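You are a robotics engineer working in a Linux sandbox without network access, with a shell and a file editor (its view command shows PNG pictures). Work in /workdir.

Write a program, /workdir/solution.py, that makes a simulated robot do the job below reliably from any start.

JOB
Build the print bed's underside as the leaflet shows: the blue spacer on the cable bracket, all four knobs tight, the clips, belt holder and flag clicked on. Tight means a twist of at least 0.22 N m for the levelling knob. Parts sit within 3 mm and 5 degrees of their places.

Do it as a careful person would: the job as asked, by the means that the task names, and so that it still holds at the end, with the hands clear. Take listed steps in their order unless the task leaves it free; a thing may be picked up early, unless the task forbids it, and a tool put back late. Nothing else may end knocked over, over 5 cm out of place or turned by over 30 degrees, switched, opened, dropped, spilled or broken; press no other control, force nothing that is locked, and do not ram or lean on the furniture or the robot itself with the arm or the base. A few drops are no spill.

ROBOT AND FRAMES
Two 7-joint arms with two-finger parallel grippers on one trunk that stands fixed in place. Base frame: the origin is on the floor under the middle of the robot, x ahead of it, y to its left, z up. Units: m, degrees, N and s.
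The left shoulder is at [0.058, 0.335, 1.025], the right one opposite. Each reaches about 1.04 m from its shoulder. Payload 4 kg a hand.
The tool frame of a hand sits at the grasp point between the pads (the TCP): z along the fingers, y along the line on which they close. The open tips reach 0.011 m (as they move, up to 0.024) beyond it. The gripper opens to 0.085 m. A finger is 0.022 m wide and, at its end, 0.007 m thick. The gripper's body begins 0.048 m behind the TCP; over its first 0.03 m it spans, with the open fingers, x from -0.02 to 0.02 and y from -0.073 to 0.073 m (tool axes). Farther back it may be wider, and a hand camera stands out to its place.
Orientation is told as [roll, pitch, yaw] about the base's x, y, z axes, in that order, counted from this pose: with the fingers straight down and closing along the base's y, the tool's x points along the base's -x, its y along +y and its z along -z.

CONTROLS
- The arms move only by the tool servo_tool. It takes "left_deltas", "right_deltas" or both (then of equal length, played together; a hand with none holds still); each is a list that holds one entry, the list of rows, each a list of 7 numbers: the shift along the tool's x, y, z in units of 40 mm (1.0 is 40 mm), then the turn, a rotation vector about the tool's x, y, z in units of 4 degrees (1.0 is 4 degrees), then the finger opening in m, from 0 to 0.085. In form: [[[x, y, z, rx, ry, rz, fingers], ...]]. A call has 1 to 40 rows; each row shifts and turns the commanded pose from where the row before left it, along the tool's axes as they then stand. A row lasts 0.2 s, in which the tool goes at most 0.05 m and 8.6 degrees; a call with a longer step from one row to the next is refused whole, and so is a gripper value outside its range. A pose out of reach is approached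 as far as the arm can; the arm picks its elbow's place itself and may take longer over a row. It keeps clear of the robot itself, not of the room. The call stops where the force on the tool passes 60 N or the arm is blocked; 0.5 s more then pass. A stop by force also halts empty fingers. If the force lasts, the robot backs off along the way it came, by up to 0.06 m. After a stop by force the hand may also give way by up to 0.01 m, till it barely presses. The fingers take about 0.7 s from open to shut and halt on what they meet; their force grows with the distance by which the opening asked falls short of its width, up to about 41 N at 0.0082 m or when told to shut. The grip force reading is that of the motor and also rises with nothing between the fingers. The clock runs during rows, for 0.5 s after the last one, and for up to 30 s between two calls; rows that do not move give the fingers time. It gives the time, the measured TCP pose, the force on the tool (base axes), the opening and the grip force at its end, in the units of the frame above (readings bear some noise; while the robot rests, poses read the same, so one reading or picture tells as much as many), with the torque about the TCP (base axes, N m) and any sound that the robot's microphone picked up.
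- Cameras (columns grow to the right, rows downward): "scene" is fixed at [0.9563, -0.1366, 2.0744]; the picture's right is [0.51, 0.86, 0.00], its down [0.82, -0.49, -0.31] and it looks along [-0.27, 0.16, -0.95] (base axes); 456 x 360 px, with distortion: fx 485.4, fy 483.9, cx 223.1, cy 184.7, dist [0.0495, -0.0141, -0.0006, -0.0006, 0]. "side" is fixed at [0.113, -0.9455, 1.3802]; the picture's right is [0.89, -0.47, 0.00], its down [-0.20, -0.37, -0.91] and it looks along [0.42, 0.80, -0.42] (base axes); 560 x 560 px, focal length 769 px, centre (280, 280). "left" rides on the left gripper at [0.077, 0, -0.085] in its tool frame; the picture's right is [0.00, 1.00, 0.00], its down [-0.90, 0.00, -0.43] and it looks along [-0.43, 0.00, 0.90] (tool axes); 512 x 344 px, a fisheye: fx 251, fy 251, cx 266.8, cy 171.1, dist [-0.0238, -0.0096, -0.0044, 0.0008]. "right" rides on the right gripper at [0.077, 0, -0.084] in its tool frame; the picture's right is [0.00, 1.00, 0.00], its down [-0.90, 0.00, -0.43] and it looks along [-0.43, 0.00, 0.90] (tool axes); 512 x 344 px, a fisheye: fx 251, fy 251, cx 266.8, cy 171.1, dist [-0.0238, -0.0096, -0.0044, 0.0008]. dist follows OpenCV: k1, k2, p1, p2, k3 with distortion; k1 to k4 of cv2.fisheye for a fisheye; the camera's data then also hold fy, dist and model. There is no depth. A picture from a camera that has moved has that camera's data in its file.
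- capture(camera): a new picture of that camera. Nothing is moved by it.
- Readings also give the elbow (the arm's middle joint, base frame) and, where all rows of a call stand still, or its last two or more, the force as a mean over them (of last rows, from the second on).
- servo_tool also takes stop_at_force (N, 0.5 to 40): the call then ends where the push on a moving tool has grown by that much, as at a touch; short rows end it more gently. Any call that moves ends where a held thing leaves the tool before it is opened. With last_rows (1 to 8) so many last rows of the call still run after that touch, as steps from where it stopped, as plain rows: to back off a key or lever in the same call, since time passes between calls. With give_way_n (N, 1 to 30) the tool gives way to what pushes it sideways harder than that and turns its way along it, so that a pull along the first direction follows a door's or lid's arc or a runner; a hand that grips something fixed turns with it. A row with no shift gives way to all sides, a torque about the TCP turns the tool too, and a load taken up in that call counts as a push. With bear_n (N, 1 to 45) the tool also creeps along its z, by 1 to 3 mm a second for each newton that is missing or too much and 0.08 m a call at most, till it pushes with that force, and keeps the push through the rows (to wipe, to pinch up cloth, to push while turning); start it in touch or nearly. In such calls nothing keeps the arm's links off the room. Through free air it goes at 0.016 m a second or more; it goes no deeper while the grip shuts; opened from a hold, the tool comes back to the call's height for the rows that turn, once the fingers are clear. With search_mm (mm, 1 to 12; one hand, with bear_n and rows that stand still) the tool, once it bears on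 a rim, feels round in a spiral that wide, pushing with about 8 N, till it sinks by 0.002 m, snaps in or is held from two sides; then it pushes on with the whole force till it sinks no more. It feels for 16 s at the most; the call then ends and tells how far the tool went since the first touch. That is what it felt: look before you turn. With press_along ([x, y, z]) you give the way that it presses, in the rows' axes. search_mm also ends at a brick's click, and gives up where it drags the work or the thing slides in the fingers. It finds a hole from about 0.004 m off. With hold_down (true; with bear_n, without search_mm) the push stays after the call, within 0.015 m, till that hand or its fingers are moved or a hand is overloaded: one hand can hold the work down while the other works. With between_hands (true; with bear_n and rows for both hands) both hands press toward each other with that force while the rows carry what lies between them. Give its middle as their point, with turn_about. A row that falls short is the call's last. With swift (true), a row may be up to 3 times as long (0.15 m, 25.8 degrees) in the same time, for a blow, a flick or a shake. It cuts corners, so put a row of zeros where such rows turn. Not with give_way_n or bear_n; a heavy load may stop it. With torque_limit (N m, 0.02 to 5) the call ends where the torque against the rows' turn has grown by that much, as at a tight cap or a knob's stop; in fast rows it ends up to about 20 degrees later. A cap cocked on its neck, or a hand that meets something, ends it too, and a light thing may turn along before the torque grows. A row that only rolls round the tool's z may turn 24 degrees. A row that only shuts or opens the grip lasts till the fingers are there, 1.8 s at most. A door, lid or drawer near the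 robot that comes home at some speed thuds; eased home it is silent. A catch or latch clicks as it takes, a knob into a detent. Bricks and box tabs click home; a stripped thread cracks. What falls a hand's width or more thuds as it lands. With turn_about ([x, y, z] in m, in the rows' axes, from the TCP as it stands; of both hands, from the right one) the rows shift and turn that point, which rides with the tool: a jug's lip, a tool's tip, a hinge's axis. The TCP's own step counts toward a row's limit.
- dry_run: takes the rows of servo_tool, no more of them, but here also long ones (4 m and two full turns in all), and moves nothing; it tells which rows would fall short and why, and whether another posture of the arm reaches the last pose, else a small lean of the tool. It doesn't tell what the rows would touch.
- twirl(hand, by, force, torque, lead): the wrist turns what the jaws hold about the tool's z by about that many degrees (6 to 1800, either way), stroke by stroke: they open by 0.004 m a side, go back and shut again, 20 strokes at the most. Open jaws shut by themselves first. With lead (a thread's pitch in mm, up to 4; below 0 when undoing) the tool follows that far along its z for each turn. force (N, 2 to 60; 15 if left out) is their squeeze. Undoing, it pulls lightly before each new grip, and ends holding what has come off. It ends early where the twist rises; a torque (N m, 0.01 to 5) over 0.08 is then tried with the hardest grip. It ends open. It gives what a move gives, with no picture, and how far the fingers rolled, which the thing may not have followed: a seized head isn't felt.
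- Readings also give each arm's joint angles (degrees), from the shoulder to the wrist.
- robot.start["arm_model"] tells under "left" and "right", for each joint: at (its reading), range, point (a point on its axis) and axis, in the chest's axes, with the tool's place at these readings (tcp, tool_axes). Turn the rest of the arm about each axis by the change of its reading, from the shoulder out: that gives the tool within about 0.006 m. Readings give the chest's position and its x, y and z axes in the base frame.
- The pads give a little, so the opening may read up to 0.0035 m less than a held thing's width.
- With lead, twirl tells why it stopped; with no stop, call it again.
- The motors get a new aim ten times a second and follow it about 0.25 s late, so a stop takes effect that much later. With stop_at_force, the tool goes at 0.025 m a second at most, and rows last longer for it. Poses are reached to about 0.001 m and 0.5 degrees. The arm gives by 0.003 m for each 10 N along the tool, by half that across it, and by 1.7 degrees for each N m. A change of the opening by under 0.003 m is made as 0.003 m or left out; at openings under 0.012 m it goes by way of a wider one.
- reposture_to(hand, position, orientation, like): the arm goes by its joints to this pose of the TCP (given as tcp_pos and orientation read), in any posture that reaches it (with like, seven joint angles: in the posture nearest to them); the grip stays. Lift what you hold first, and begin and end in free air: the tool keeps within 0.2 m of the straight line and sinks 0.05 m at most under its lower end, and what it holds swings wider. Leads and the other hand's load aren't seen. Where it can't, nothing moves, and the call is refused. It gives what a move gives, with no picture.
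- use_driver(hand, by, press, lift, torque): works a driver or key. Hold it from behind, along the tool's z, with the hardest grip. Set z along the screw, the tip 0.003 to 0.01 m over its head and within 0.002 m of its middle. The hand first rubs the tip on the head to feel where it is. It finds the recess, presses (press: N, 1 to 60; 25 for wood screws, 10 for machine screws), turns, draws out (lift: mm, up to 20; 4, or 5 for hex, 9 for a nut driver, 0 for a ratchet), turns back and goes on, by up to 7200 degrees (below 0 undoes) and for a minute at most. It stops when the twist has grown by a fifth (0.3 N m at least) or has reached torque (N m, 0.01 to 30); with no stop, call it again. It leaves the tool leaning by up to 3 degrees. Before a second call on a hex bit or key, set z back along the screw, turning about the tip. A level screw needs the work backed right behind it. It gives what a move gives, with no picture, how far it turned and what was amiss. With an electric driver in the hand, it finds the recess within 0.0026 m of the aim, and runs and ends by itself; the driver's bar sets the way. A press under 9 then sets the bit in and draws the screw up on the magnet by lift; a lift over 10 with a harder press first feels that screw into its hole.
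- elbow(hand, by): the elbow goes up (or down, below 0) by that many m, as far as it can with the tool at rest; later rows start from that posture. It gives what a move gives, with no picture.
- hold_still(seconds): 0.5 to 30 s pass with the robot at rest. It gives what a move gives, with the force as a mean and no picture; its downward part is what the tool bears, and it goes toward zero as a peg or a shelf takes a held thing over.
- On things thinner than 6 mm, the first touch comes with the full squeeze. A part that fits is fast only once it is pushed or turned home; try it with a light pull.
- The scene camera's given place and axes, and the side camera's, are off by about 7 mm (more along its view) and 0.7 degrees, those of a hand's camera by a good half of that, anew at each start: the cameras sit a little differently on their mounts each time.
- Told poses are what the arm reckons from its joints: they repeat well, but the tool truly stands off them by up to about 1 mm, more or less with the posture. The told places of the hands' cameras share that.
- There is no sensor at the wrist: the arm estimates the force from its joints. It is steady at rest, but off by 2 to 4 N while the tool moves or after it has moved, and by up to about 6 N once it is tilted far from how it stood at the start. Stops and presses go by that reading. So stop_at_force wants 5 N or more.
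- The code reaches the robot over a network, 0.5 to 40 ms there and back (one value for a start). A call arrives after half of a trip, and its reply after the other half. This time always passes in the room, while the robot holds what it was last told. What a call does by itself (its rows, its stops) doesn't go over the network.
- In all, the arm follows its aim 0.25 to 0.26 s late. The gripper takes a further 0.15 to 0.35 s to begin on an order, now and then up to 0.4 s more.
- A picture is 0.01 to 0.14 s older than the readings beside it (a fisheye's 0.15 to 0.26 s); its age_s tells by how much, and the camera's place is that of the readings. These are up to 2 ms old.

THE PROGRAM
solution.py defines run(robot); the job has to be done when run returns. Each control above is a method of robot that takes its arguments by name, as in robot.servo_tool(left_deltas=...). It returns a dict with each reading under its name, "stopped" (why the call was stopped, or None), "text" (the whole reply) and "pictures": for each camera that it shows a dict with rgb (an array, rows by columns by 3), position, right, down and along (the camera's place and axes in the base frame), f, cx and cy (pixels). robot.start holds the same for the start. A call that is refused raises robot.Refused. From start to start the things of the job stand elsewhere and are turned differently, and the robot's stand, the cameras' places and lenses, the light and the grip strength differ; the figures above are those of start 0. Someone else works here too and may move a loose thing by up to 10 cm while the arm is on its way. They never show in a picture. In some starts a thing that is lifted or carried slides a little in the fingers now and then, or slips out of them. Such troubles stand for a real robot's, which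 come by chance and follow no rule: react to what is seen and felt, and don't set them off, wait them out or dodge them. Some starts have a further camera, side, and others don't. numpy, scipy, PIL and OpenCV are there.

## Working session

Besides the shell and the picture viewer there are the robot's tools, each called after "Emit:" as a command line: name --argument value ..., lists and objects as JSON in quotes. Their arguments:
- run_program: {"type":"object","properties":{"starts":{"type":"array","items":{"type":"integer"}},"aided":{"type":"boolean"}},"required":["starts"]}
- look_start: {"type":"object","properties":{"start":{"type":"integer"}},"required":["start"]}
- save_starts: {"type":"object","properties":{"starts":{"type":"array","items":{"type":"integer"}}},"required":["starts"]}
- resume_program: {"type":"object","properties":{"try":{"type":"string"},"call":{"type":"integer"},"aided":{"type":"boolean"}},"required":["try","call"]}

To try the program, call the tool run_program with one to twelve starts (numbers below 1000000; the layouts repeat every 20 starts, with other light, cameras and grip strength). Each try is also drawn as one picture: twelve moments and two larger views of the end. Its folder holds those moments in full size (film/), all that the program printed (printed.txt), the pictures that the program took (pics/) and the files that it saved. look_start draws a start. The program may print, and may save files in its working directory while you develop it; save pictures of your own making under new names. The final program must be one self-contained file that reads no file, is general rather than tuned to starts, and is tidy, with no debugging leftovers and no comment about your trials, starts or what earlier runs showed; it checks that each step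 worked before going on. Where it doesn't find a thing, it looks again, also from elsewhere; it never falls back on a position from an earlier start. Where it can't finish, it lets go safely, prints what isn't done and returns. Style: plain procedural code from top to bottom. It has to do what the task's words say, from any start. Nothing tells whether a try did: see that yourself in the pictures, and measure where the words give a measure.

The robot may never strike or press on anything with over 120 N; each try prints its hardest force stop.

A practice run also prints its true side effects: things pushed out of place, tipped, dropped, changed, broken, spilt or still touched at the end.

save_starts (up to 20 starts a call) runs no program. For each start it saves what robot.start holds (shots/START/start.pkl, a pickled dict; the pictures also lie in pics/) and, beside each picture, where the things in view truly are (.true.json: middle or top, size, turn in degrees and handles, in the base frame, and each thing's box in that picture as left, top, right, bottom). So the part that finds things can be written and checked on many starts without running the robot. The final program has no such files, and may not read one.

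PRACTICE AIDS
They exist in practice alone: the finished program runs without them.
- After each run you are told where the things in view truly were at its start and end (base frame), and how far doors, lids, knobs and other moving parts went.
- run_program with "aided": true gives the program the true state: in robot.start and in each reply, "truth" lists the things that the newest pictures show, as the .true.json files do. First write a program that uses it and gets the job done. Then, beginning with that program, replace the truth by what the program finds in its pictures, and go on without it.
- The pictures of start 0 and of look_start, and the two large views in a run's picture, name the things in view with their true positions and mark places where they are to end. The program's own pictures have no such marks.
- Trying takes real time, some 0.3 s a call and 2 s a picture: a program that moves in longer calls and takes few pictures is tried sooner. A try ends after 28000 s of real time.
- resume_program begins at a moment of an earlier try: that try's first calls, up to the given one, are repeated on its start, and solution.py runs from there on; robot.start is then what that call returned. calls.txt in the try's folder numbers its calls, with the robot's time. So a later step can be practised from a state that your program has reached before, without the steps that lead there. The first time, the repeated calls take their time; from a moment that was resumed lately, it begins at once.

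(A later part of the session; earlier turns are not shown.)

```bash
cd /workdir && cat src/a_head.py src/b_models.py
```

```text
"""Builds the underside of a print bed from its kit, in the order of the leaflet.

Every part is found in the hand cameras' pictures by its colour and then placed exactly by fitting the edges
of a model of it. The parts' sizes are in mm; everything else is in m, degrees and N, in the base frame.
"""
from itertools import permutations, product

import cv2
import numpy as np
from scipy.spatial.transform import Rotation

UP = np.array([0.0, 0.0, 1.0])
FINGERS_DOWN = np.diag([-1.0, 1.0, -1.0])
HANDS = ("left", "right")


class Setback(Exception):
    """Something went wrong with a part, and it has to be looked for and taken anew."""


class GiveUp(Exception):
    """A step can't be finished."""


# ---------------------------------------------------------------- poses

def turn(x=0.0, y=0.0, z=0.0):
    return Rotation.from_euler("xyz", [x, y, z], degrees=True).as_matrix()


def spin(vector):
    return Rotation.from_rotvec(vector, degrees=True).as_matrix()


def spin_of(axes):
    return Rotation.from_matrix(axes).as_rotvec(degrees=True)


def frame(origin=(0, 0, 0), axes=np.eye(3)):
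    pose = np.eye(4)
    pose[:3, :3], pose[:3, 3] = axes, origin
    return pose


def inverse(pose):
    return np.linalg.inv(pose)


def apply(pose, points):
    return np.asarray(points) @ pose[:3, :3].T + pose[:3, 3]


def shifted(pose, by):
    return frame(by) @ pose


def raised(pose, by):
    return shifted(pose, UP * by)


def length(vectors):
    return np.linalg.norm(vectors, axis=-1)


def wrap(angle, period=360):
    return (angle + period / 2) % period - period / 2


def yaw_of(axes):
    return np.degrees(np.arctan2(axes[1, 0] - axes[0, 1], axes[0, 0] + axes[1, 1]))


def tilt_of(axes):
    return np.degrees(np.arccos(np.clip(axes[2, 2], -1, 1)))


# ---------------------------------------------------------------- models of the parts

def prism(outline, low, high, curved=False, pose=np.eye(4)):
    """A convex solid, or a flat mark where low equals high. Each edge names its two corners and two faces."""
    outline = np.array(outline, float)
    n = len(outline)
    corners = np.vstack([np.c_[outline, np.full(n, low)], np.c_[outline, np.full(n, high)]])
    sides = np.roll(outline, -1, 0) - outline
    normals = np.vstack([np.c_[sides[:, 1], -sides[:, 0], np.zeros(n)] / length(sides)[:, None], -UP, UP])
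    corners, normals = apply(pose, corners) / 1000, normals @ pose[:3, :3].T
    edges = [(n + i, n + (i + 1) % n, n + 1 if low == high else i, n + 1, False) for i in range(n)]
    if low != high:
        edges += [(i, (i + 1) % n, i, n, False) for i in range(n)]
        edges += [(i, n + i, (i - 1) % n, i, curved) for i in range(n)]
    return {"corners": corners, "normals": normals, "edges": edges, "mark": low == high,
            "offsets": (normals * corners[[*range(n), 0, n]]).sum(1)}


def box(xs, ys, low, high):
    (x0, x1), (y0, y1) = sorted(xs), sorted(ys)
    return prism([(x0, y0), (x1, y0), (x1, y1), (x0, y1)], low, high)


def block(half_x, half_y, low, high, x=0, y=0):
    return box((x - half_x, x + half_x), (y - half_y, y + half_y), low, high)


def disc(radius, low, high, x=0, y=0, pose=np.eye(4)):
    angles = np.radians(np.arange(0, 360, 12 if radius > 12 else 15 if radius > 4 else 30))
    return prism(np.c_[x + radius * np.cos(angles), y + radius * np.sin(angles)], low, high, True, pose)


def shaded(mark, shade):
    """The mark, known to be darker (-1) or brighter (1) than what lies around it."""
    return {**mark, "shade": shade}


def make_model(solids):
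    """Points along all edges that lie on the outside, with their directions and the normals beside them."""
    rows = []
    for solid in solids:
        for i, j, a, b, curved in solid["edges"]:
            start, span = solid["corners"][i], solid["corners"][j] - solid["corners"][i]
            count = int(np.clip(round(length(span) / 0.0012), 1, 50))
            points = start + np.outer((np.arange(count) + 0.5) / count, span)
            for other in solids:
                if other is not solid and not other["mark"] and not solid["mark"]:
                    points = points[(points @ other["normals"].T - other["offsets"]).max(1) > 5e-5]
            edge = [*span / length(span), *solid["normals"][a], *solid["normals"][b], curved, solid.get("shade", 0)]
            rows += [[*point, *edge] for point in points]
    rows, solids = np.array(rows), [solid for solid in solids if not solid["mark"]]
    corners = np.vstack([solid["corners"] for solid in solids])
    return {"points": rows[:, :3], "along": rows[:, 3:6], "face_a": rows[:, 6:9], "face_b": rows[:, 9:12],
            "curved": rows[:, 12] > 0, "shade": rows[:, 13], "solids": solids, "corners": corners,
            "middle": (corners.min(0) + corners.max(0)) / 2}


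BOTH = (-1, 1)
SCREWS = [(75, 75), (75, -75), (-75, 75), (-75, -75)]       # the first stands beside the terminal block
SEATS = [(26, 37.1), (-26, 37.1), (0, -37.1)]
FLAG_TAB = (-39.1, -24.1)
BED_TOP, SCREW_TOP = 4.0, 32.0
SHEET_SIDE = 0.1752


def carriage_solids():
    solids = [block(48.3, 56.3, 0, 4), block(10, 3.3, 4, 12.2), block(3.4, 5.8, 4, 12, *FLAG_TAB)]
    tip = [(106.1 + 9 * np.cos(a), 9 * np.sin(a)) for a in np.radians(np.linspace(-90, 90, 9))]
    for x, y in SCREWS:
        arm = frame(axes=turn(z=np.degrees(np.arctan2(y, x))))
        solids += [prism([(55, -9), *tip, (55, 9)], 0, 4, True, arm), disc(2.8, 4, 4, x, y)]
    for x, y in SEATS:
        solids.append(block(18, 13, 4, 5.5, x, y))
        for side in BOTH:
            solids += [block(1.7, 8.8, 5.5, 9.5, x + side * 16.3, y), block(9.5, 1.65, 5.5, 11.5, x, y + side * 11.35)]
            solids += [block(1.5, 1.65, 4, 11.5, x + end * 8, y + side * 14.65) for end in BOTH]
    return solids


def tip_reach(gap):
    """How far the finger tips lie beyond the TCP at this opening."""
    return np.sqrt(0.05715 ** 2 - (gap / 2 - 0.0055) ** 2) - 0.03295


def gripper_solids(gap):
    """A generous hull of what the gripper hides."""
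    half, tip = gap * 500, tip_reach(gap) * 1000
    solids = [block(40, 70, -120, -76), block(22, 74, -76, -46)]
    for side in BOTH:
        solids += [box((-11.8, 11.8), (side * (half + 0.1), side * (half + 8)), tip - 40, tip + 0.8),
                   box((-12, 12), (side * (half + 6), side * (half + 15)), tip - 40, tip - 4),
                   box((-20, 20), (side * min(half, 12), side * (half + 45)), tip - 75, tip - 33)]
    return solids


SOLIDS = {
    "bed": [shaded(block(87.6, 87.6, 4.1, 4.1), -1), shaded(block(9, 14.3, 4.1, 4.1), 1),
            shaded(box((9, 84.8), (-5.5, 5.5), 4.1, 4.1), 1), box((72, 87), (22, 52), 4.1, 15)]
           + [shaded(block(4.5, 3.5, 15, 15, 79.5, y), -1) for y in (29.6, 44.6)]
           + [disc(2.2, 4.1, SCREW_TOP, x, y) for x, y in SCREWS],
    "cable bracket": [box((-10, 42), (-10, 10), 4, 7.7), box((16.2, 42), (-10, 10), 0, 4), disc(2.6, 7.7, 7.7)]
                     + [box((20.4, 42), (5 * side, 10 * side), 7.7, 17.6) for side in BOTH],
    "blue spacer": [disc(7.9, 0, 13.8), disc(2.7, 13.8, 13.8)],
    "red spacer": [disc(7.9, 0, 18), disc(2.7, 18, 18)],
    "carriage": carriage_solids(),
    "knob": [disc(17.5, 6.2, 16), disc(6, 0, 6.2), disc(2.85, 16, 16), disc(4.3, 16, 16)],
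    "bearing": [disc(9.45, -14.4, 14.4, pose=frame((0, 0, 9.5), turn(y=90)))]
               + [disc(7.5, 14.4, 14.4, pose=frame((0, 0, 9.5), turn(y=90 * side))) for side in BOTH],
    "clip": [block(5.95, 16.5, 22, 25.4)] + [block(5.95, 1.5, 0, 22, 0, 15 * side) for side in BOTH],
    "flag": [block(7.4, 9.9, 0, 14), block(1.4, 9.9, 14, 26)],
    "belt holder": [block(14.9, 7.9, 0, 12.4)] + [block(14.9, 3.3, 12.4, 20.1, 0, 4.6 * side) for side in BOTH],
}
MODELS = {kind: make_model(solids) for kind, solids in SOLIDS.items()}


# period: the turn after which a part looks the same (0: round). The fingers take it at 'grip', closing at the angle
# 'across' to its y, with their lowest corner 'low' above its foot. It can first touch 'entry' above its place.
PARTS = {
    "cable bracket": {"colour": "teal", "period": 360, "grip": (28, 0), "width": 20, "low": 3.5, "entry": 28},
    "blue spacer": {"colour": "blue", "period": 0, "width": 15.8, "low": 5, "entry": 24},
    "red spacer": {"colour": "brick", "period": 0, "width": 15.8, "low": 5, "entry": 28},
    "carriage": {"colour": "pale", "period": 360, "width": 6.6, "low": 5.3, "entry": 10},
    "knob": {"colour": "red", "period": 0, "width": 35, "low": 3, "entry": 1.8},
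    "bearing": {"colour": "pale", "period": 180, "across": 90, "width": 29, "low": 5.5, "entry": 6, "raised": 1.5},
    "clip": {"colour": "orange", "period": 180, "width": 33, "low": 11.5, "entry": 8.5, "clicks": True},
    "flag": {"colour": "pale", "period": 180, "width": 20, "low": 4, "entry": 8, "clicks": True},
    "belt holder": {"colour": "yellow", "period": 180, "across": 90, "width": 30, "low": 5, "entry": 8, "clicks": True,
                    "tight": True},
}

# The ways in which a part can lie, as turns about x and y, each with the period of its look from above.
RESTS = {
    "cable bracket": [((0, 0), 360), ((90, 0), 360), ((-90, 0), 360), ((180, 0), 360)],
    "blue spacer": [((0, 0), 1), ((90, 0), 180)],
    "red spacer": [((0, 0), 1), ((90, 0), 180)],
    "knob": [((0, 0), 1), ((180, 0), 1), ((90, 0), 360), ((28, 0), 360)],
    "bearing": [((0, 0), 180), ((0, 90), 1)],
    "clip": [((0, 0), 180), ((180, 0), 180), ((0, 90), 360), ((90, 0), 360)],
    "flag": [((0, 0), 180), ((0, 90), 360), ((90, 0), 360)],
    "belt holder": [((0, 0), 180), ((180, 0), 180), ((90, 0), 360), ((0, 90), 360)],
}
```

```bash
cd /workdir && cat src/c_vision.py
```

```text
# ---------------------------------------------------------------- seeing

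REACHES = (8, 8, 5, 5, 3, 3, 2, 2, 2)       # px searched across an edge, round by round
COLOURS = {     # ranges of hue and of saturation, and the least brightness
    "red": [(-14, 9, 0.46, 1, 0.2)], "brick": [(8, 18.5, 0.58, 1, 0.15)], "amber": [(26, 42, 0.6, 1, 0.3)],
    "orange": [(17, 27.5, 0.62, 1, 0.18), (17, 25.5, 0.47, 1, 0.35)], "teal": [(164, 200, 0.3, 1, 0.12)],
    "yellow": [(37, 60, 0.57, 1, 0.18), (46, 65, 0.42, 1, 0.6)], "blue": [(204, 240, 0.36, 1, 0.12)],
    "pale": [(0, 360, 0, 0.31, 0.25)], "wood": [(24, 48, 0.25, 0.58, 0)],
}


def project(shot, points):
    local = (np.asarray(points) - shot["camera"][:3, 3]) @ shot["camera"][:3, :3]
    radius = np.hypot(local[..., 0], local[..., 1]) + 1e-12
    angle = np.arctan2(radius, local[..., 2])
    bent = angle * np.polyval([*shot["dist"][::-1], 1], np.minimum(angle, 1.4) ** 2)
    return local[..., :2] * (bent / radius)[..., None] * [shot["f"], shot["fy"]] + [shot["cx"], shot["cy"]]


def project_with_slopes(shot, points):
    pixels = project(shot, points)
    return pixels, (project(shot, points[:, None] + np.eye(3) * 1e-5) - pixels[:, None]) / 1e-5


def cast(shot, pixels, height):
    """Where the rays through these pixels meet the level plane at this height."""
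    flat = (np.asarray(pixels, float) - [shot["cx"], shot["cy"]]) / [shot["f"], shot["fy"]]
    angle = bent = length(flat)[..., None] + 1e-12
    for _ in range(8):
        angle = bent / np.polyval([*shot["dist"][::-1], 1], angle ** 2)
    rays = np.concatenate([flat / bent * np.sin(angle), np.cos(angle)], -1) @ shot["camera"][:3, :3].T
    eye = shot["camera"][:3, 3]
    return eye + rays * (height - eye[2]) / np.minimum(rays[..., 2:], -0.05)


def in_picture(shot, pixels, margin=8):
    height, width = shot["rgb"].shape[:2]
    return ((pixels > margin) & (pixels < [width - margin, height - margin])).all(-1) & (
        length(pixels - [shot["cx"], shot["cy"]]) < 245 - margin)


def behind(points, eye, solids):
    """Which of the points these solids hide from the eye."""
    hidden = np.zeros(len(points), bool)
    for solid in solids:
        rate = (eye - points) @ solid["normals"].T
        share = (solid["offsets"] - 1e-4 - points @ solid["normals"].T) / np.where(abs(rate) < 1e-12, 1e-12, rate)
        hidden |= np.where(rate < 0, share, 0).max(1).clip(0) < np.where(rate >= 0, share, 1).min(1).clip(None, 1)
    return hidden


def edges_in_view(shot, kind, pose, others):
    """Which of the model's edge points the camera sees past the fingers and the other things."""
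    model, eye = MODELS[kind], shot["camera"][:3, 3]
    sight = apply(inverse(pose), eye) - model["points"]
    front_a, front_b = (sight * model["face_a"]).sum(1) > 0, (sight * model["face_b"]).sum(1) > 0
    shown = np.where(model["curved"], front_a != front_b, front_a | front_b)
    index = np.flatnonzero(shown & in_picture(shot, project(shot, apply(pose, model["points"]))))
    screens = [(gripper_solids(shot["gap"]), shot["tool"]), (model["solids"], pose)]
    for solids, place in screens + [(MODELS[other]["solids"], place) for other, place in others]:
        back = inverse(place)
        index = index[~behind(apply(back @ pose, model["points"][index]), apply(back, eye), solids)]
    return index


def across_edges(slopes, along):
    """The direction in the picture across each edge; on a mark it points outward."""
    across = np.einsum("nk,nkj->nj", along, slopes)[:, ::-1] * [-1, 1]
    return across / (length(across)[:, None] + 1e-9)


def edge_offsets(shot, kind, pose, index, reach):
    """Searches across the edges for the picture's own: the points, pixels to go, pixels per m and weights."""
    model = MODELS[kind]
    points, along = apply(pose, model["points"][index]), model["along"][index] @ pose[:3, :3].T
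    pixels, slopes = project_with_slopes(shot, points)
    across = across_edges(slopes, along)
    tangent = across[:, ::-1] * [1, -1]
    steps = np.arange(-reach - 1, reach + 1.01, 0.25)
    line = pixels[:, None] + steps[:, None] * across[:, None]
    profile = sum(cv2.remap(shot["tone"], (line + k * tangent[:, None]).astype(np.float32), None, cv2.INTER_CUBIC)
                  for k in (-1, 0, 1)) / 3
    change, steps = profile[:, 6:] - profile[:, :-6], steps[4:-4]
    contrast = length(change) * (change.sum(2) * model["shade"][index, None] <= 0)
    before, here, after = contrast[:, :-2], contrast[:, 1:-1], contrast[:, 2:]
    merit = ((here >= before) & (here > after)) * np.sqrt(here) * np.exp(-(steps / reach) ** 2)
    best = np.arange(len(points)), merit.argmax(1)
    fine = (before[best] - after[best]) / np.minimum(before[best] - 2 * here[best] + after[best], -1e-9)
    weight = np.clip((here[best] - 0.025) / 0.08, 0, 1) * (merit[best] > 0)
    return points, steps[best[1]] + fine.clip(-1, 1) / 8, np.einsum("nj,nkj->nk", across, slopes), weight


def rigid_slopes(points, slopes, about):
    """Pixels per mm and per degree of a small rigid move, given in the frame 'about'."""
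    turning = np.cross(points - about[:3, 3], slopes)
    return np.c_[slopes @ about[:3, :3] / 1000, np.radians(turning @ about[:3, :3])]


def small_move(amounts, about):
    return about @ frame(amounts[:3] / 1000, spin(amounts[3:])) @ inverse(about)


def robust(offsets, weight, reach):
    return weight / (1 + (4 * offsets / (reach + 1)) ** 2) ** 2


def fit(shot, kind, guess, about, slack, others=(), reaches=REACHES):
    """Moves the part until its edges lie on the picture's.

    slack is how far the guess is likely to be off, in mm and degrees in the frame 'about'.
    Gives the pose and the share of the part's edges that the picture bears out.
    """
    amounts, stiffness, pose, support = np.zeros(6), np.diag(1 / np.square(slack)), guess, 0.0
    for count, reach in enumerate(reaches):
        if count % 3 == 0:
            index = edges_in_view(shot, kind, pose, others)
        if len(index) < 15:
            return guess, 0.0
        points, offsets, slopes, weight = edge_offsets(shot, kind, pose, index, reach)
        support = float(np.mean(weight * np.exp(-(offsets / 0.9) ** 2)))
        slopes, weight = rigid_slopes(points, slopes, pose @ inverse(guess) @ about), robust(offsets, weight, reach)
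        amounts += np.linalg.solve(slopes.T * weight @ slopes + stiffness,
                                   slopes.T * weight @ offsets - stiffness @ amounts)
        pose = small_move(amounts, about) @ guess
    return pose, support


def grid(side, step, heights=(0,)):
    ticks = np.arange(-side, side + step / 2, step)
    return np.array(list(product(ticks, ticks, heights)))


def sweep(shot, kind, guess, shifts, others=()):
    """Tries the part at each of these shifts. Gives the pose whose edges show most strongly, and how strongly."""
    model, index = MODELS[kind], edges_in_view(shot, kind, guess, others)
    if len(index) < 15:
        return guess, 0.0
    index = index[::len(index) // 150 + 1]
    points = apply(guess, model["points"][index])
    across = across_edges(project_with_slopes(shot, points)[1], model["along"][index] @ guess[:3, :3].T)
    pixels = project(shot, points + shifts[:, None]).astype(np.float32)
    ahead, back = (cv2.remap(shot["tone"], pixels + np.float32(side * across), None, cv2.INTER_LINEAR,
                             borderMode=cv2.BORDER_REPLICATE) for side in (1.2, -1.2))
    contrast = length(ahead - back) * ((ahead - back).sum(2) * model["shade"][index] <= 0)
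    strength = np.minimum(contrast / 0.25, 1).mean(1)
    return shifted(guess, shifts[strength.argmax()]), float(strength.max())


def fit_widely(shot, kind, guess, others=(), shifts=grid(0.018, 0.002, np.arange(-0.02, 0.021, 0.004))):
    """Fits the bed or the carriage from a rough guess."""
    guess = sweep(shot, kind, guess, shifts, others)[0]
    return fit(shot, kind, guess, guess, [8, 8, 8, 0.3, 0.3, 4], others)


def level(pose, height=None):
    """The pose without its tilt."""
    return frame([*pose[:2, 3], pose[2, 3] if height is None else height], turn(z=yaw_of(pose)))


def calibrate(shots, height=None):
    """Finds how each camera truly sits on its hand from views of the bed. Gives that and the bed's pose.

    The unknowns are the two mounts, the bed's pose, whose height may be given, and the arm's error in each picture.
    """
    slack = np.r_[[3, 3, 6, 0.3, 0.3, 0.3] * 2, 30, 30, 0.15 if height else 30, 0.05, 0.05, 10,
                  ([0.35] * 3 + [0.06] * 3) * len(shots)]
    amounts, stiffness, first = np.zeros(len(slack)), np.diag(slack ** -2.0), level(shots[-1]["bed"], height)
    marks = MODELS["bed"]["points"][::20]
    for reach in (0, 0, 0, 4, 3, 3, 2, 2, 2, None):
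        mounts = {hand: small_move(amounts[6 * k:6 * k + 6], np.eye(4)) for k, hand in enumerate(HANDS)}
        bed = small_move(amounts[12:18], first) @ first
        if reach is None:
            return mounts, level(bed)
        normal, pull = stiffness.copy(), -stiffness @ amounts
        for k, shot in enumerate(shots):
            own, mount = slice(18 + 6 * k, 24 + 6 * k), 6 * HANDS.index(shot["hand"])
            view = {**shot, "camera": small_move(amounts[own], shot["tool"]) @ shot["told"] @ mounts[shot["hand"]]}
            if reach:
                index = edges_in_view(view, "bed", bed, [])
                points, offsets, slopes, weight = edge_offsets(view, "bed", bed, index, reach)
                weight = robust(offsets, weight, reach)
            else:
                pixels, slopes = project_with_slopes(view, apply(bed, marks))
                offsets = (project(shot, apply(shot["bed"], marks)) - pixels).ravel()
                points, slopes, weight = apply(bed, marks).repeat(2, 0), slopes.swapaxes(1, 2).reshape(-1, 3), 1.0
            rows = np.zeros((len(points), len(slack)))
            rows[:, mount:mount + 6] = -rigid_slopes(points, slopes, view["camera"])
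            rows[:, 12:18] = rigid_slopes(points, slopes, bed)
            rows[:, own] = -rigid_slopes(points, slopes, shot["tool"])
            normal, pull = normal + rows.T * weight @ rows, pull + rows.T * weight @ offsets
        amounts += np.linalg.solve(normal, pull)


def develop(shot, mount):
    """Adds to a picture what the searches need."""
    shot["told"] = frame(shot["position"], np.array([shot["right"], shot["down"], shot["along"]]).T)
    shot["camera"] = shot["told"] @ mount
    shot["tone"] = (shot["rgb"].astype(np.float32) / 255 + 0.04) ** 0.7
    shot["hsv"] = cv2.cvtColor(cv2.GaussianBlur(shot["rgb"].astype(np.float32) / 255, (0, 0), 0.7), cv2.COLOR_RGB2HSV)
    fingers = cover(shot, gripper_solids(shot["gap"])[2:], shot["tool"], np.zeros(shot["rgb"].shape[:2], np.uint8))
    shot["clear"] = (fingers == 0) & in_picture(shot, np.indices(fingers.shape)[::-1].transpose(1, 2, 0), 2)
    return shot


def cover(shot, solids, pose, canvas, corner=(0, 0)):
    """Fills in what the solids cover of the picture, on a canvas that begins at this corner of it."""
    for solid in solids:
        pixels = (project(shot, apply(pose, solid["corners"])) - corner).clip(-2000, 2000)
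        cv2.fillConvexPoly(canvas, cv2.convexHull(np.int32(pixels * 16)), 1, cv2.LINE_8, 4)
    return canvas


def colour_mask(shot, colour):
    hue, saturation, value = shot["hsv"].transpose(2, 0, 1)
    mask = sum(((hue - first) % 360 <= last - first) & (saturation >= least) & (saturation <= most) & (value > darkest)
               for first, last, least, most, darkest in COLOURS[colour]) * shot["clear"]
    return cv2.morphologyEx(np.uint8(mask), cv2.MORPH_OPEN, np.ones((3, 3))) > 0


def colourless_mask(shot):
    """What has no strong colour and stands out from its surroundings: steel and white parts."""
    ratio = np.log((cv2.GaussianBlur(shot["rgb"], (0, 0), 0.7) + 6.0) / (cv2.medianBlur(shot["rgb"], 75) + 6.0))
    odd = (ratio[..., 2] - ratio[..., 0] > 0.2) | (ratio[..., 1] > 0.25) | (ratio[..., 1] < -0.42)
    mask = cv2.morphologyEx(np.uint8(odd & (shot["hsv"][..., 1] < 0.5) & shot["clear"]), cv2.MORPH_CLOSE, np.ones((3, 3)))
    return cv2.morphologyEx(mask, cv2.MORPH_OPEN, np.ones((3, 3))) > 0


def grown(mask, size):
    return cv2.dilate(np.uint8(mask), np.ones((size, size))) > 0


def blobs(mask, least=20):
    """Each patch of the mask, as a mask of its own and as its pixels."""
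    count, labels, stats, _ = cv2.connectedComponentsWithStats(np.uint8(mask), connectivity=4)
    patches = [labels == k for k in range(1, count) if stats[k, cv2.CC_STAT_AREA] >= least]
    return [(patch, np.argwhere(patch)[:, ::-1]) for patch in patches]


def spot_bed(shot):
    """The bed, known by the tape on its dark sheet, whose size in the picture tells how far off it is."""
    best, eye, value = (None, 0.0), shot["camera"][:3, 3], shot["hsv"][..., 2]
    for tape, tape_pixels in blobs(colour_mask(shot, "amber"), 40):
        near, far = grown(tape, 7), grown(tape, 15)
        dark = (value < 0.55 * np.median(value[tape])) & shot["clear"]
        if dark[far & ~near].mean() < 0.5:
            continue
        dark = cv2.morphologyEx(np.uint8(dark | near), cv2.MORPH_OPEN, np.ones((7, 7)))
        for sheet, pixels in blobs(dark, 1000):
            if sheet[tape].any():
                flat = cast(shot, pixels, eye[2] - 1)[:, :2] - eye[:2]
                middle, sides, angle = cv2.minAreaRect(np.float32(flat))
                x, y = cast(shot, tape_pixels, eye[2] - 1)[:, :2].mean(0) - eye[:2] - middle
                angle += 90 * round((np.degrees(np.arctan2(y, x)) - angle) / 90)
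                for drop in SHEET_SIDE / np.array([np.mean(sides), min(sides) * 0.95]):
                    guess = frame(eye + np.r_[middle, -1] * drop - UP * BED_TOP / 1000, turn(z=angle))
                    best = max(best, fit_widely(shot, "bed", guess), key=lambda found: found[1])
    return best


def spot_carriage(shot, floor):
    """The carriage, known by the triangle of its three bearing seats."""
    seats = [cast(shot, pixels.mean(0), floor + 0.018) for _, pixels in blobs(colour_mask(shot, "teal"), 40)]
    model, best = np.array(SEATS) / 1000, (None, 0.0)
    for triple in permutations(seats[:10], 3):
        found = np.array(triple)[:, :2]
        a, b = (model - model.mean(0)) @ [1, 1j], (found - found.mean(0)) @ [1, 1j]
        way = np.vdot(a, b) / abs(np.vdot(a, b))
        if abs(a * way - b).max() < 0.011:
            axes = turn(z=np.angle(way, deg=True))
            guess = frame([*found.mean(0) - axes[:2, :2] @ model.mean(0), floor + 0.011], axes)
            best = max(best, fit_widely(shot, "carriage", guess), key=lambda found: found[1])
    return [("carriage", *best)] if best[1] > 0.35 else []


def resting(kind, axes, middle, floor):
    """The pose of a part that lies so turned on the floor, with its middle over this point."""
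    corners = MODELS[kind]["corners"] @ axes.T
    return frame([*(middle - axes @ MODELS[kind]["middle"])[:2], floor - corners[:, 2].min()], axes)


def middle_of(kind, pose):
    return apply(pose, MODELS[kind]["middle"])


def overlap(shot, kind, pose, patch, centre, size):
    """How well the part's outline agrees with the patch, from 0 to 1."""
    corner = np.maximum(np.int32(centre) - size, 0)
    window = slice(corner[1], corner[1] + 2 * size), slice(corner[0], corner[0] + 2 * size)
    seen = patch[window]
    drawn = cover(shot, MODELS[kind]["solids"], pose, np.zeros(seen.shape, np.uint8), corner) > 0
    both = (drawn & seen).sum()
    return both / (patch.sum() + (drawn & (shot["clear"][window] | seen)).sum() - both)


def outline_mask(shot, kind, pose):
    return cover(shot, MODELS[kind]["solids"], pose, np.zeros(shot["clear"].shape, np.uint8)) > 0


def coloured_share(shot, kind, pose, colour):
    """How much of the part's outline has this colour in the picture."""
    drawn = outline_mask(shot, kind, pose) & shot["clear"]
    return (drawn & colour_mask(shot, colour)).sum() / max(drawn.sum(), 50)


def oddness(shot, kind, pose, patch):
    """What speaks against a find: it lies off the board, or it is as dull as the kit's grey supports."""
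    drawn, value = outline_mask(shot, kind, pose), shot["hsv"][..., 2]
    inside, ring = ~grown(~drawn, 3) & ~grown(~patch, 3), grown(drawn, 19) & ~grown(drawn, 7) & shot["clear"]
    if inside.sum() < 10 or ring.sum() < 10:
        return 0.3
    darkest, brightest = np.percentile(value[inside], (5, 95)) / (np.median(value[ring]) + 0.01)
    dull = PARTS[kind]["colour"] == "pale" and brightest < 0.9 and brightest - darkest < 0.58
    return 0.2 * dull + 0.2 * (1 - colour_mask(shot, "wood")[ring].mean())


def first_guesses(shot, kind, patch, centre, span, floor):
    """The few resting poses whose outlines and edges suit the patch best."""
    guesses, starts = [], []
    for rest, period in RESTS[kind]:
        for yaw in range(0, period, 12):
            axes = turn(z=yaw) @ turn(*rest)
            height = middle_of(kind, resting(kind, axes, UP, floor))[2]
            pose = resting(kind, axes, cast(shot, centre, height), floor)
            guesses.append((overlap(shot, kind, pose, patch, centre, span) - 0.08 * any(rest), pose))
    guesses.sort(key=lambda guess: -guess[0])
    for share, guess in guesses[:16]:
        if share > max(0.3, guesses[0][0] - 0.15):
            pose, strength = sweep(shot, kind, guess, grid(0.004, 0.001))
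            starts.append((share + strength, pose))
    return [pose for _, pose in sorted(starts, key=lambda start: -start[0])[:4]]


def explain(shot, kind, patch, pixels, floor_at, known):
    """The resting pose of this kind of part that explains the patch best, and how well it does so."""
    centre, best = pixels.mean(0), (0.0, None)
    floor = floor_at(cast(shot, centre, floor_at(None) + 0.015))
    scale = shot["f"] / length(cast(shot, centre, floor) - shot["camera"][:3, 3])
    span = int(length(np.ptp(MODELS[kind]["corners"], axis=0)) * scale)
    known = [pose for other, pose, _ in known
             if other == kind and length(project(shot, middle_of(kind, pose)) - centre) < span / 3]
    guesses = known + [sweep(shot, kind, pose, grid(0.003, 0.001))[0] for pose in known]
    if scale > 500 and 0.06 < len(pixels) / span ** 2 < 0.8:
        guesses += first_guesses(shot, kind, patch, centre, span, floor)
    for count, guess in enumerate(guesses):
        slack = [3, 3, PARTS[kind].get("raised", 0.3), 0.1, 0.1, 10]
        pose, support = fit(shot, kind, guess, frame(middle_of(kind, guess)), slack, reaches=REACHES[3:])
        merit = (overlap(shot, kind, pose, patch, centre, span) + support) / 2
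        merit += 0.05 * (count < 2 * len(known)) - 0.06 * (tilt_of(pose) > 10)
        best = max(best, (merit, pose), key=lambda found: found[0])
    return best


def spot(shot, colour, floor_at, screens, known, in_question):
    """The loose parts of this colour, as (kind, pose, merit). The screens are things that aren't to be found."""
    mask, found = colourless_mask(shot) if colour == "pale" else colour_mask(shot, colour), []
    for kind, pose in screens:
        if colour in (PARTS[kind]["colour"], "pale") or kind == "carriage" and colour == "teal":
            mask &= ~grown(outline_mask(shot, kind, pose), 5)
    for patch, pixels in blobs(mask):
        if in_question(cast(shot, pixels.mean(0), floor_at(None) + 0.01)):
            kinds = [kind for kind in RESTS if PARTS[kind]["colour"] == colour]
            merit, pose, kind = max(((*explain(shot, kind, patch, pixels, floor_at, known), kind) for kind in kinds),
                                    key=lambda option: option[0])
            if merit > 0.42:
                found.append((kind, pose, merit - oddness(shot, kind, pose, patch)))
    return found
```

```bash
cd /workdir && cat src/d_motion.py src/e_find.py
```

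```text
# ---------------------------------------------------------------- moving the arms

SIDE = {"left": 1, "right": -1}
WRIST_TO_TCP = 0.3095
ARM_REACH = 0.726
TWIST_RANGE = (18, 295)     # of a hand's camera, away from pointing at its shoulder, within the last joint's range
CAMERA_PLACE, CAMERA_VIEW = np.array([0.077, 0, -0.085]), np.array([-0.43, 0, 0.903])


def call(job, control, **arguments):
    try:
        reply = getattr(job["robot"], control)(**arguments)
    except job["robot"].Refused as refusal:
        raise Setback(f"the robot refused: {refusal}")
    job["now"] = {**job["now"], **reply}
    job["heard"] += str(reply.get("heard", ""))
    dev_call(job, control, arguments, reply)  #DEV
    return reply


def tool_pose(job, hand):
    return frame(job["now"][hand + "_tcp_pos"], turn(*job["now"][hand + "_orientation"]) @ FINGERS_DOWN)


def hand_axes(yaw, pitch=0.0, roll=0.0):
    return turn(roll, pitch, yaw) @ FINGERS_DOWN


def stretch(job, hand, pose):
    return length(apply(pose, -WRIST_TO_TCP * UP) - job["shoulder"][hand])


def bearing_to(job, hand, pose):
    x, y, _ = apply(pose, -WRIST_TO_TCP * UP) - job["shoulder"][hand]
    return np.degrees(np.arctan2(y, x))


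def twist(job, hand, pose):
    return SIDE[hand] * (yaw_of(pose[:3, :3] @ FINGERS_DOWN) - bearing_to(job, hand, pose)) % 360


def reachable(job, hand, pose):
    return stretch(job, hand, pose) <= ARM_REACH and TWIST_RANGE[0] <= twist(job, hand, pose) <= TWIST_RANGE[1]


def leaned(job, hand, pose, pivot, limit=ARM_REACH):
    """The pose, leaned about the pivot toward the shoulder as far as the arm's reach needs it."""
    axis = np.cross(pivot - job["shoulder"][hand], UP)
    for angle in np.arange(0, 45, 0.5):
        leaning = frame(pivot, spin(axis / length(axis) * angle)) @ frame(-pivot) @ pose
        if stretch(job, hand, leaning) <= limit:
            break
    return leaning


def way_between(job, hand, start, goal, step):
    """Poses on a straight line to the goal. The hand turns the way round that its last joint allows."""
    rough = 160 - job["now"][hand + "_joint angles"][6]
    twists = [rough + wrap(twist(job, hand, start) - rough), twist(job, hand, goal)]
    yaws = [bearing_to(job, hand, pose) + SIDE[hand] * t for pose, t in zip((start, goal), twists)]
    if length(spin_of(start[:3, :3].T @ goal[:3, :3])) < 15:
        yaws[1] = yaws[0] + wrap(yaws[1] - yaws[0])
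    leans = [spin_of(pose[:3, :3] @ hand_axes(yaw).T) for pose, yaw in zip((start, goal), yaws)]
    swing = np.hypot(yaws[1] - yaws[0], length(leans[1] - leans[0]))
    count = int(np.ceil(max(length(goal[:3, 3] - start[:3, 3]) / step, swing / 7.8, 1)))
    limit = max(ARM_REACH, stretch(job, hand, start), stretch(job, hand, goal)) + 0.001
    poses = []
    for share in np.arange(1, count + 1) / count:
        place = start[:3, 3] + share * (goal[:3, 3] - start[:3, 3])
        axes = spin(leans[0] + share * (leans[1] - leans[0])) @ hand_axes(yaws[0] + share * (yaws[1] - yaws[0]))
        poses.append(leaned(job, hand, frame(place, axes), place, limit))
    return poses


def rows_through(poses, start, opening):
    rows = []
    for last, pose in zip([start, *poses], poses):
        change = inverse(last) @ pose
        shift, turning = change[:3, 3], spin_of(change[:3, :3])
        only_rolls = length(shift) < 1e-6 and length(turning[:2]) < 1e-3
        count = int(max(length(shift) / 0.049, length(turning) / (23.9 if only_rolls else 8.5))) + 1
        for k in range(count):
            row = np.r_[spin(turning * k / count).T @ shift / 0.04, turning / 4] / count
            rows.append([*row.round(5).tolist(), opening])
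    return rows


def play(job, hand, poses, **options):
    """Runs the hand through these poses. Returns why it was stopped, or None.

    The rows go on from the commanded pose, which isn't told. job["aim"] keeps track of it.
    """
    rows, aim = rows_through(poses, job["aim"][hand], job["opening"][hand]), poses[-1]
    for first in range(0, len(rows), 40):
        reply = call(job, "servo_tool", **{hand + "_deltas": [rows[first:first + 40]]}, **options)
        if reply["stopped"]:
            break
    reached = tool_pose(job, hand)
    miss = inverse(aim) @ reached
    shift, turning = miss[:3, 3], spin_of(miss[:3, :3])
    lost_track = reply["stopped"] or "bear_n" in options or length(shift) > 0.003 or length(turning) > 2.5
    job["aim"][hand] = reached if lost_track else aim @ frame(shift * 0.3, spin(turning * 0.3))
    if job["held"] and job["now"][hand + "_finger_gap"] < job["width"] - 0.0046:
        raise Setback("it slipped out of the fingers")
    return reply["stopped"]


def move(job, hand, goal, step=0.035, rest=0, **options):
    return play(job, hand, way_between(job, hand, job["aim"][hand], goal, step) + [goal] * rest, **options)


def set_fingers(job, hand, opening):
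    job["opening"][hand] = opening
    play(job, hand, [job["aim"][hand]] * 2)


def travel(job, hand, goal, height, rest=0):
    """Goes up until the TCP is at this height, across and down to the goal."""
    pace = 0.026 if job["held"] else 0.04
    for _ in range(3):
        poses = [job["aim"][hand]]
        if length((goal - poses[0])[:2, 3]) > 0.004 or length(spin_of(goal[:3, :3].T @ poses[0][:3, :3])) > 6:
            rise, fall = height - poses[0][2, 3], height - goal[2, 3]
            if rise > 0:
                top = raised(poses[0], rise)
                poses += way_between(job, hand, poses[0], leaned(job, hand, top, top[:3, 3]), 0.015)
                poses.append(poses[-1])
            if fall > 0:
                top = raised(goal, fall)
                poses += way_between(job, hand, poses[-1], leaned(job, hand, top, top[:3, 3]), pace)
                poses.append(poses[-1])
            step = 0.012 if fall > 0 else pace
        else:
            step = 0.012
        stopped = play(job, hand, poses[1:] + way_between(job, hand, poses[-1], goal, step) + [goal] * rest)
        if not stopped and length((tool_pose(job, hand) - goal)[:3, 3]) < 0.003:
            return
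        if stopped and "left the tool" not in stopped:
            break
    raise Setback("the hand didn't get where it was to go")


def push(job, hand, force, **options):
    """Presses down with this force. The push leans toward the shoulder, since the loaded arm gives outward."""
    aim = job["aim"][hand]
    inward = (job["shoulder"][hand] - aim[:3, 3]) * [1, 1, 0]
    way = inward / length(inward) * (0 if options else 0.27) - UP
    along = aim[:3, :3].T @ way / length(way)
    return play(job, hand, [aim] * (3 if options else 6), bear_n=force, press_along=along.tolist(), **options)


def ease_off(job, hand):
    """Takes the push back, which the loaded arm would otherwise turn into a lunge."""
    for _ in range(3):
        push(job, hand, 3)
        if job["now"][hand + "_contact_force"][2] < 8:
            break


def view_pose(job, hand, target, distance, yaw, pitch=0.0):
    """The pose from which the hand's camera looks at the target."""
    axes = hand_axes(yaw, pitch)
    return leaned(job, hand, frame(target - axes @ (CAMERA_VIEW * distance + CAMERA_PLACE), axes), target, 0.72)


def ready_pose(job, hand):
    """Drawn back from the table, with all of it in the camera's view."""
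    return frame(job["shoulder"][hand] + [0.42, -0.06 * SIDE[hand], 0.0], hand_axes(15 * SIDE[hand], -15))



# ---------------------------------------------------------------- finding things

def look(job, hand):
    shot = dict(call(job, "capture", camera=hand)["pictures"][hand])
    shot.update(hand=hand, tool=tool_pose(job, hand), gap=job["now"][hand + "_finger_gap"])
    develop(shot, job["mount"][hand])
    dev_shot(shot, job)  #DEV
    return shot


def at_mm(x, y, z):
    return frame(np.array([x, y, z]) / 1000)


def base_pose(job, base):
    return job["bed"] @ BASES[base]


def assembly(job):
    return [(kind, job["bed"] @ place) for kind, place in job["fitted"]]


def all_things(job):
    return [("bed", job["bed"]), *assembly(job), *((kind, pose) for kind, pose, _ in job["loose"])]


def highest(job):
    return max(apply(pose, MODELS[kind]["corners"])[:, 2].max() for kind, pose in all_things(job))


def floor_at(job, point):
    """The height of what a loose part at this point lies on."""
    board = job["bed"][2, 3]
    if point is None:
        return board
    x, y, _ = abs(apply(inverse(job["bed"]), point)) * 1000
    if x < 48 and y < 56 and any(kind == "carriage" for kind, _ in job["fitted"]):
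        return board + (CARRIAGE_HEIGHT + 4) / 1000
    return board + BED_TOP / 1000 * (max(x, y) < 90)


def go_free(job, hand, goal, rest=3):
    """Takes the empty hand to a pose, above everything, once the other arm is out of the way."""
    if job["working"] not in (hand, None):
        park(job)
    job["working"] = hand
    travel(job, hand, goal, highest(job) + 0.042 if job["bed"] is not None else 0.0, rest)


def park(job):
    hand = job["working"]
    if hand:
        go_free(job, hand, ready_pose(job, hand), 0)
        job["working"] = None


def look_at(job, hand, point, distance, turned=30, pitch=-5):
    """A picture of the point, with the camera turned that far from the line to the shoulder."""
    x, y, _ = point - job["shoulder"][hand]
    go_free(job, hand, view_pose(job, hand, point, distance, np.degrees(np.arctan2(y, x)) + SIDE[hand] * turned, pitch))
    return look(job, hand)


def nearer_hand(job, point):
    return min(HANDS, key=lambda hand: length(point - job["shoulder"][hand]) - 0.06 * (hand == job["working"]))


def first_sight_of_bed(job):
    for shift in ([0, 0, 0], [0.08, -0.12, 0.04], [-0.08, 0, 0.1], [0.05, 0.15, 0.05]):
        shots = []
        for hand in HANDS:
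            travel(job, hand, shifted(ready_pose(job, hand), np.array(shift) * [1, SIDE[hand], 1]), 0.0, 3)
        for hand in HANDS:
            shot = look(job, hand)
            shot["bed"], shot["support"] = spot_bed(shot)
            shots += [shot] * (shot["support"] > 0.55)
        if shots:
            job["bed"] = level(max(shots, key=lambda shot: shot["support"])["bed"])
            for hand in HANDS if any(shift) else ():
                travel(job, hand, ready_pose(job, hand), 0.0)
            return shots
    raise GiveUp("the bed can't be seen")


def feel_bed(job, hand):
    """The height of the bed, found by a light touch with the shut fingers. None if they meet nothing there."""
    point = apply(job["bed"], [-0.045, 0, BED_TOP / 1000 + tip_reach(0)])
    x, y, _ = point - job["shoulder"][hand]
    job["opening"][hand] = 0.0
    go_free(job, hand, frame(point + UP * 0.005, hand_axes(np.degrees(np.arctan2(y, x)) + SIDE[hand] * 30)), 1)
    push(job, hand, 8)
    error = tool_pose(job, hand)[2, 3] - point[2]
    ease_off(job, hand)
    move(job, hand, raised(job["aim"][hand], 0.02), 0.01)
    job["opening"][hand] = 0.085
    log('   felt bed', mm(error))  #DEV
    return job["bed"][2, 3] + error if abs(error) < 0.004 else None


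def calibrate_cameras(job):
    """Looks at the bed from three sides with each hand, and feels how high it lies."""
    shots = first_sight_of_bed(job)
    for hand in HANDS[::-1]:
        good = 0
        for turned, pitch in ((190, 25), (110, 12), (30, -10), (70, -5), (150, 20), (230, 15)):
            shot = look_at(job, hand, job["bed"][:3, 3], 0.24, turned, pitch)
            shot["bed"], support = fit_widely(shot, "bed", job["bed"])
            if support < 0.5:
                shot["bed"], support = spot_bed(shot)
            log('calib', hand, round(support, 2))  #DEV
            if support >= 0.5:
                job["bed"], good = level(shot["bed"]), good + 1
                shots.append(shot)
            if good == 3:
                break
        else:
            raise GiveUp("the bed can't be seen well enough")
    job["mount"], job["bed"] = calibrate(shots)
    log('mounts', *[pstr(job["mount"][h]) for h in HANDS], 'bed', pstr(job["bed"]))  #DEV
    job["mount"], job["bed"] = calibrate(shots, feel_bed(job, job["working"]))
    log('mounts', *[pstr(job["mount"][h]) for h in HANDS], 'bed', pstr(job["bed"]))  #DEV


def follow(job, shot, base, others=()):
    """Measures the bed or the carriage anew, since the board under them slides easily. None if it isn't there."""
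    guess, others = base_pose(job, base), [thing for thing in assembly(job) if thing[0] != base] + list(others)
    slack = [3, 3, 0.4, 0.05, 0.05, 0.6]
    starts = [guess, sweep(shot, base, guess, grid(0.016, 0.001), others)[0]]
    pose, support = max((fit(shot, base, start, start, slack, others, REACHES[2:]) for start in starts),
                        key=lambda found: found[1] - min(0.04, 15 * length((found[0] - guess)[:3, 3])))
    log('   follow', base, round(support, 2), pstr(pose))  #DEV
    if support < 0.45:
        return None
    job["bed"] = level(pose @ inverse(BASES[base]), job["bed"][2, 3])
    return pose


def find_bed_again(job):
    """Looks at the whole bed, wherever it is now."""
    for turned, distance in ((30, 0.26), (100, 0.3), (170, 0.33)):
        shot = look_at(job, nearer_hand(job, job["bed"][:3, 3]), job["bed"][:3, 3], distance, turned)
        if follow(job, shot, "bed") is not None:
            return
        if any(kind == "carriage" for kind, _ in job["fitted"]):
            found = [pose for _, pose, _ in spot_carriage(shot, job["bed"][2, 3] + 0.01)]
        else:
            found = [pose for pose, support in [spot_bed(shot)] if support > 0.5]
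        if found:
            job["bed"] = level(found[0], job["bed"][2, 3])
            return
    raise GiveUp("the bed can't be seen any more")


def note_loose(job, shot, point, radius):
    """Brings the list of loose parts around this point up to date."""
    placed = [kind for kind, _ in job["fitted"]]
    wanted = [kind for kind in PARTS if placed.count(kind) < [step[0] for step in STEPS].count(kind)]

    def in_question(place):
        return length((place - point)[:2]) < radius and (abs(apply(inverse(job["bed"]), place)[:2]) < WORK_AREA).all()

    def near(kind, pose):
        return in_question(middle_of(kind, pose))

    def in_sight(kind, pose):
        pixels = project(shot, apply(pose, MODELS[kind]["corners"]))
        return in_picture(shot, pixels).all() and shot["clear"][tuple(np.int32(pixels).T[::-1])].all()

    carriages = [thing for thing in job["loose"] if thing[0] == "carriage"]
    found = []
    if "carriage" in wanted and (not carriages or near(*carriages[0][:2])):
        found = spot_carriage(shot, job["bed"][2, 3])
    screens = assembly(job) + [thing[:2] for thing in found or carriages]
    known = [thing for thing in job["loose"] if thing[2] > SURE]
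    for colour in dict.fromkeys(PARTS[kind]["colour"] for kind in wanted):
        found += spot(shot, colour, lambda at: floor_at(job, at), screens, known, in_question)
    found = [(kind, pose, merit - 0.2 * (kind != "carriage" and not in_sight(kind, pose)))
             for kind, pose, merit in found if kind in wanted]
    kept = [thing for thing in job["loose"] if not (near(*thing[:2]) and in_sight(*thing[:2]))]
    job["loose"] = []
    for kind, pose, merit in sorted(found + [(k, p, m - 0.1 * near(k, p)) for k, p, m in kept], key=lambda t: -t[2]):
        twins = [other for other in job["loose"] if length(middle_of(kind, pose) - middle_of(*other[:2])) < 0.012
                 or kind == other[0] == "carriage"]
        if merit > 0.3 and not twins:
            job["loose"].append((kind, pose, merit))
    log('   seen', [(k, mm(p[:3, 3]), round(yaw_of(p)), round(tilt_of(p)), round(float(m), 2)) for k, p, m in found if m > 0.4 and radius > 0.1 or length((middle_of(k, p) - point)[:2]) < 0.03])  #DEV
    return found


def misses_at(job, point):
    return sum(length((point - miss)[:2]) < 0.014 for miss in job["misses"])


def candidates(job, kind):
    """The loose parts of this kind with their merits, the best first. Each miss at a spot counts against it."""
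    found = [(merit - 0.08 * misses_at(job, middle_of(kind, pose)), pose)
             for other, pose, merit in job["loose"] if other == kind]
    return sorted(found, key=lambda thing: -thing[0])


def search_for(job, kind):
    """Looks over the table from more and more places until a part of this kind is surely in sight."""
    side = SIDE[job["working"] or "left"]
    places = [(0.04, 0.24 * side), (0.04, -0.22 * side), (0.08, 0.15), (0.08, -0.15), (0, 0), (-0.08, 0.15),
              (-0.08, -0.15), (0.02, -0.36), (0.02, 0.36)]
    views = [(apply(job["bed"], [x, y, 0]), turned) for turned in (30, 130) for x, y in places]
    if job["last seen"] is not None:
        views = [(job["last seen"], 30), (job["last seen"], 130)] + views
    for point, turned in views:
        if any(merit > SURE for merit, _ in candidates(job, kind)):
            break
        shot = look_at(job, nearer_hand(job, point), point, 0.26, turned, 0 if turned < 90 else 5)
        follow(job, shot, "bed")
        note_loose(job, shot, point, 0.2)
    found = candidates(job, kind)
    if not found:
        raise GiveUp(f"no {kind} can be found")
    return [pose for merit, pose in found if merit >= min(found[0][0], max(SURE, found[0][0] - 0.15))]


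def forget(job, point):
    job["loose"] = [thing for thing in job["loose"] if length(middle_of(*thing[:2]) - point) > 0.014]


def find_again(job, shot, kind, pose):
    """Measures a loose part anew from close by. None if it isn't there any more, or doesn't show well enough."""
    point = job["last seen"] = middle_of(kind, pose)
    found = []
    for other, seen, merit in note_loose(job, shot, point, 0.09):
        moved = length(middle_of(other, seen) - point)
        if other == kind and (merit > SURE and moved < 0.014 or merit > 0.4 and moved < 0.003):
            found.append((merit, seen))
    if found:
        return max(found, key=lambda thing: thing[0])[1]
    job["misses"].append(point)
    forget(job, point)
    return None


def shows_in_place(shot, kind, pose, support):
    """Whether the picture bears out a fitted part. The pale ones can't be told by their colour."""
    if kind == "bearing":
        return support > 0.3 and coloured_share(shot, kind, pose, "teal") < 0.4
    return support > (0.47 if kind == "flag" else 0.3) and coloured_share(shot, kind, pose, PARTS[kind]["colour"]) > 0.45


def find_in_place(job, shot, kind, base, place):
    """How the part stands against its place, if the picture shows it there or a little above. Otherwise None."""
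    pose = follow(job, shot, base, [(kind, base_pose(job, base) @ place)])
    if pose is None:
        raise Setback("the bed isn't where it was")
    expected, best = pose @ place, (0.0, None)
    others = [thing for thing in assembly(job) if thing[0] != kind or length((thing[1] - expected)[:3, 3]) > 0.003]
    for lift in np.arange(0, 0.009, 0.002):
        start = raised(expected, lift)
        found, support = fit(shot, kind, start, start, [0.5, 0.5, 0.7, 0.5, 0.5, 3], others, REACHES[2:])
        log('     lift', mm(lift), round(support, 2), shows_in_place(shot, kind, found, support), pstr(inverse(expected) @ found))  #DEV
        if shows_in_place(shot, kind, found, support):
            best = max(best, (support - 40 * lift, inverse(expected) @ found), key=lambda option: option[0])
    log('   check', kind, round(best[0], 2), best[1] is not None and pstr(best[1]))  #DEV
    return best[1]
```

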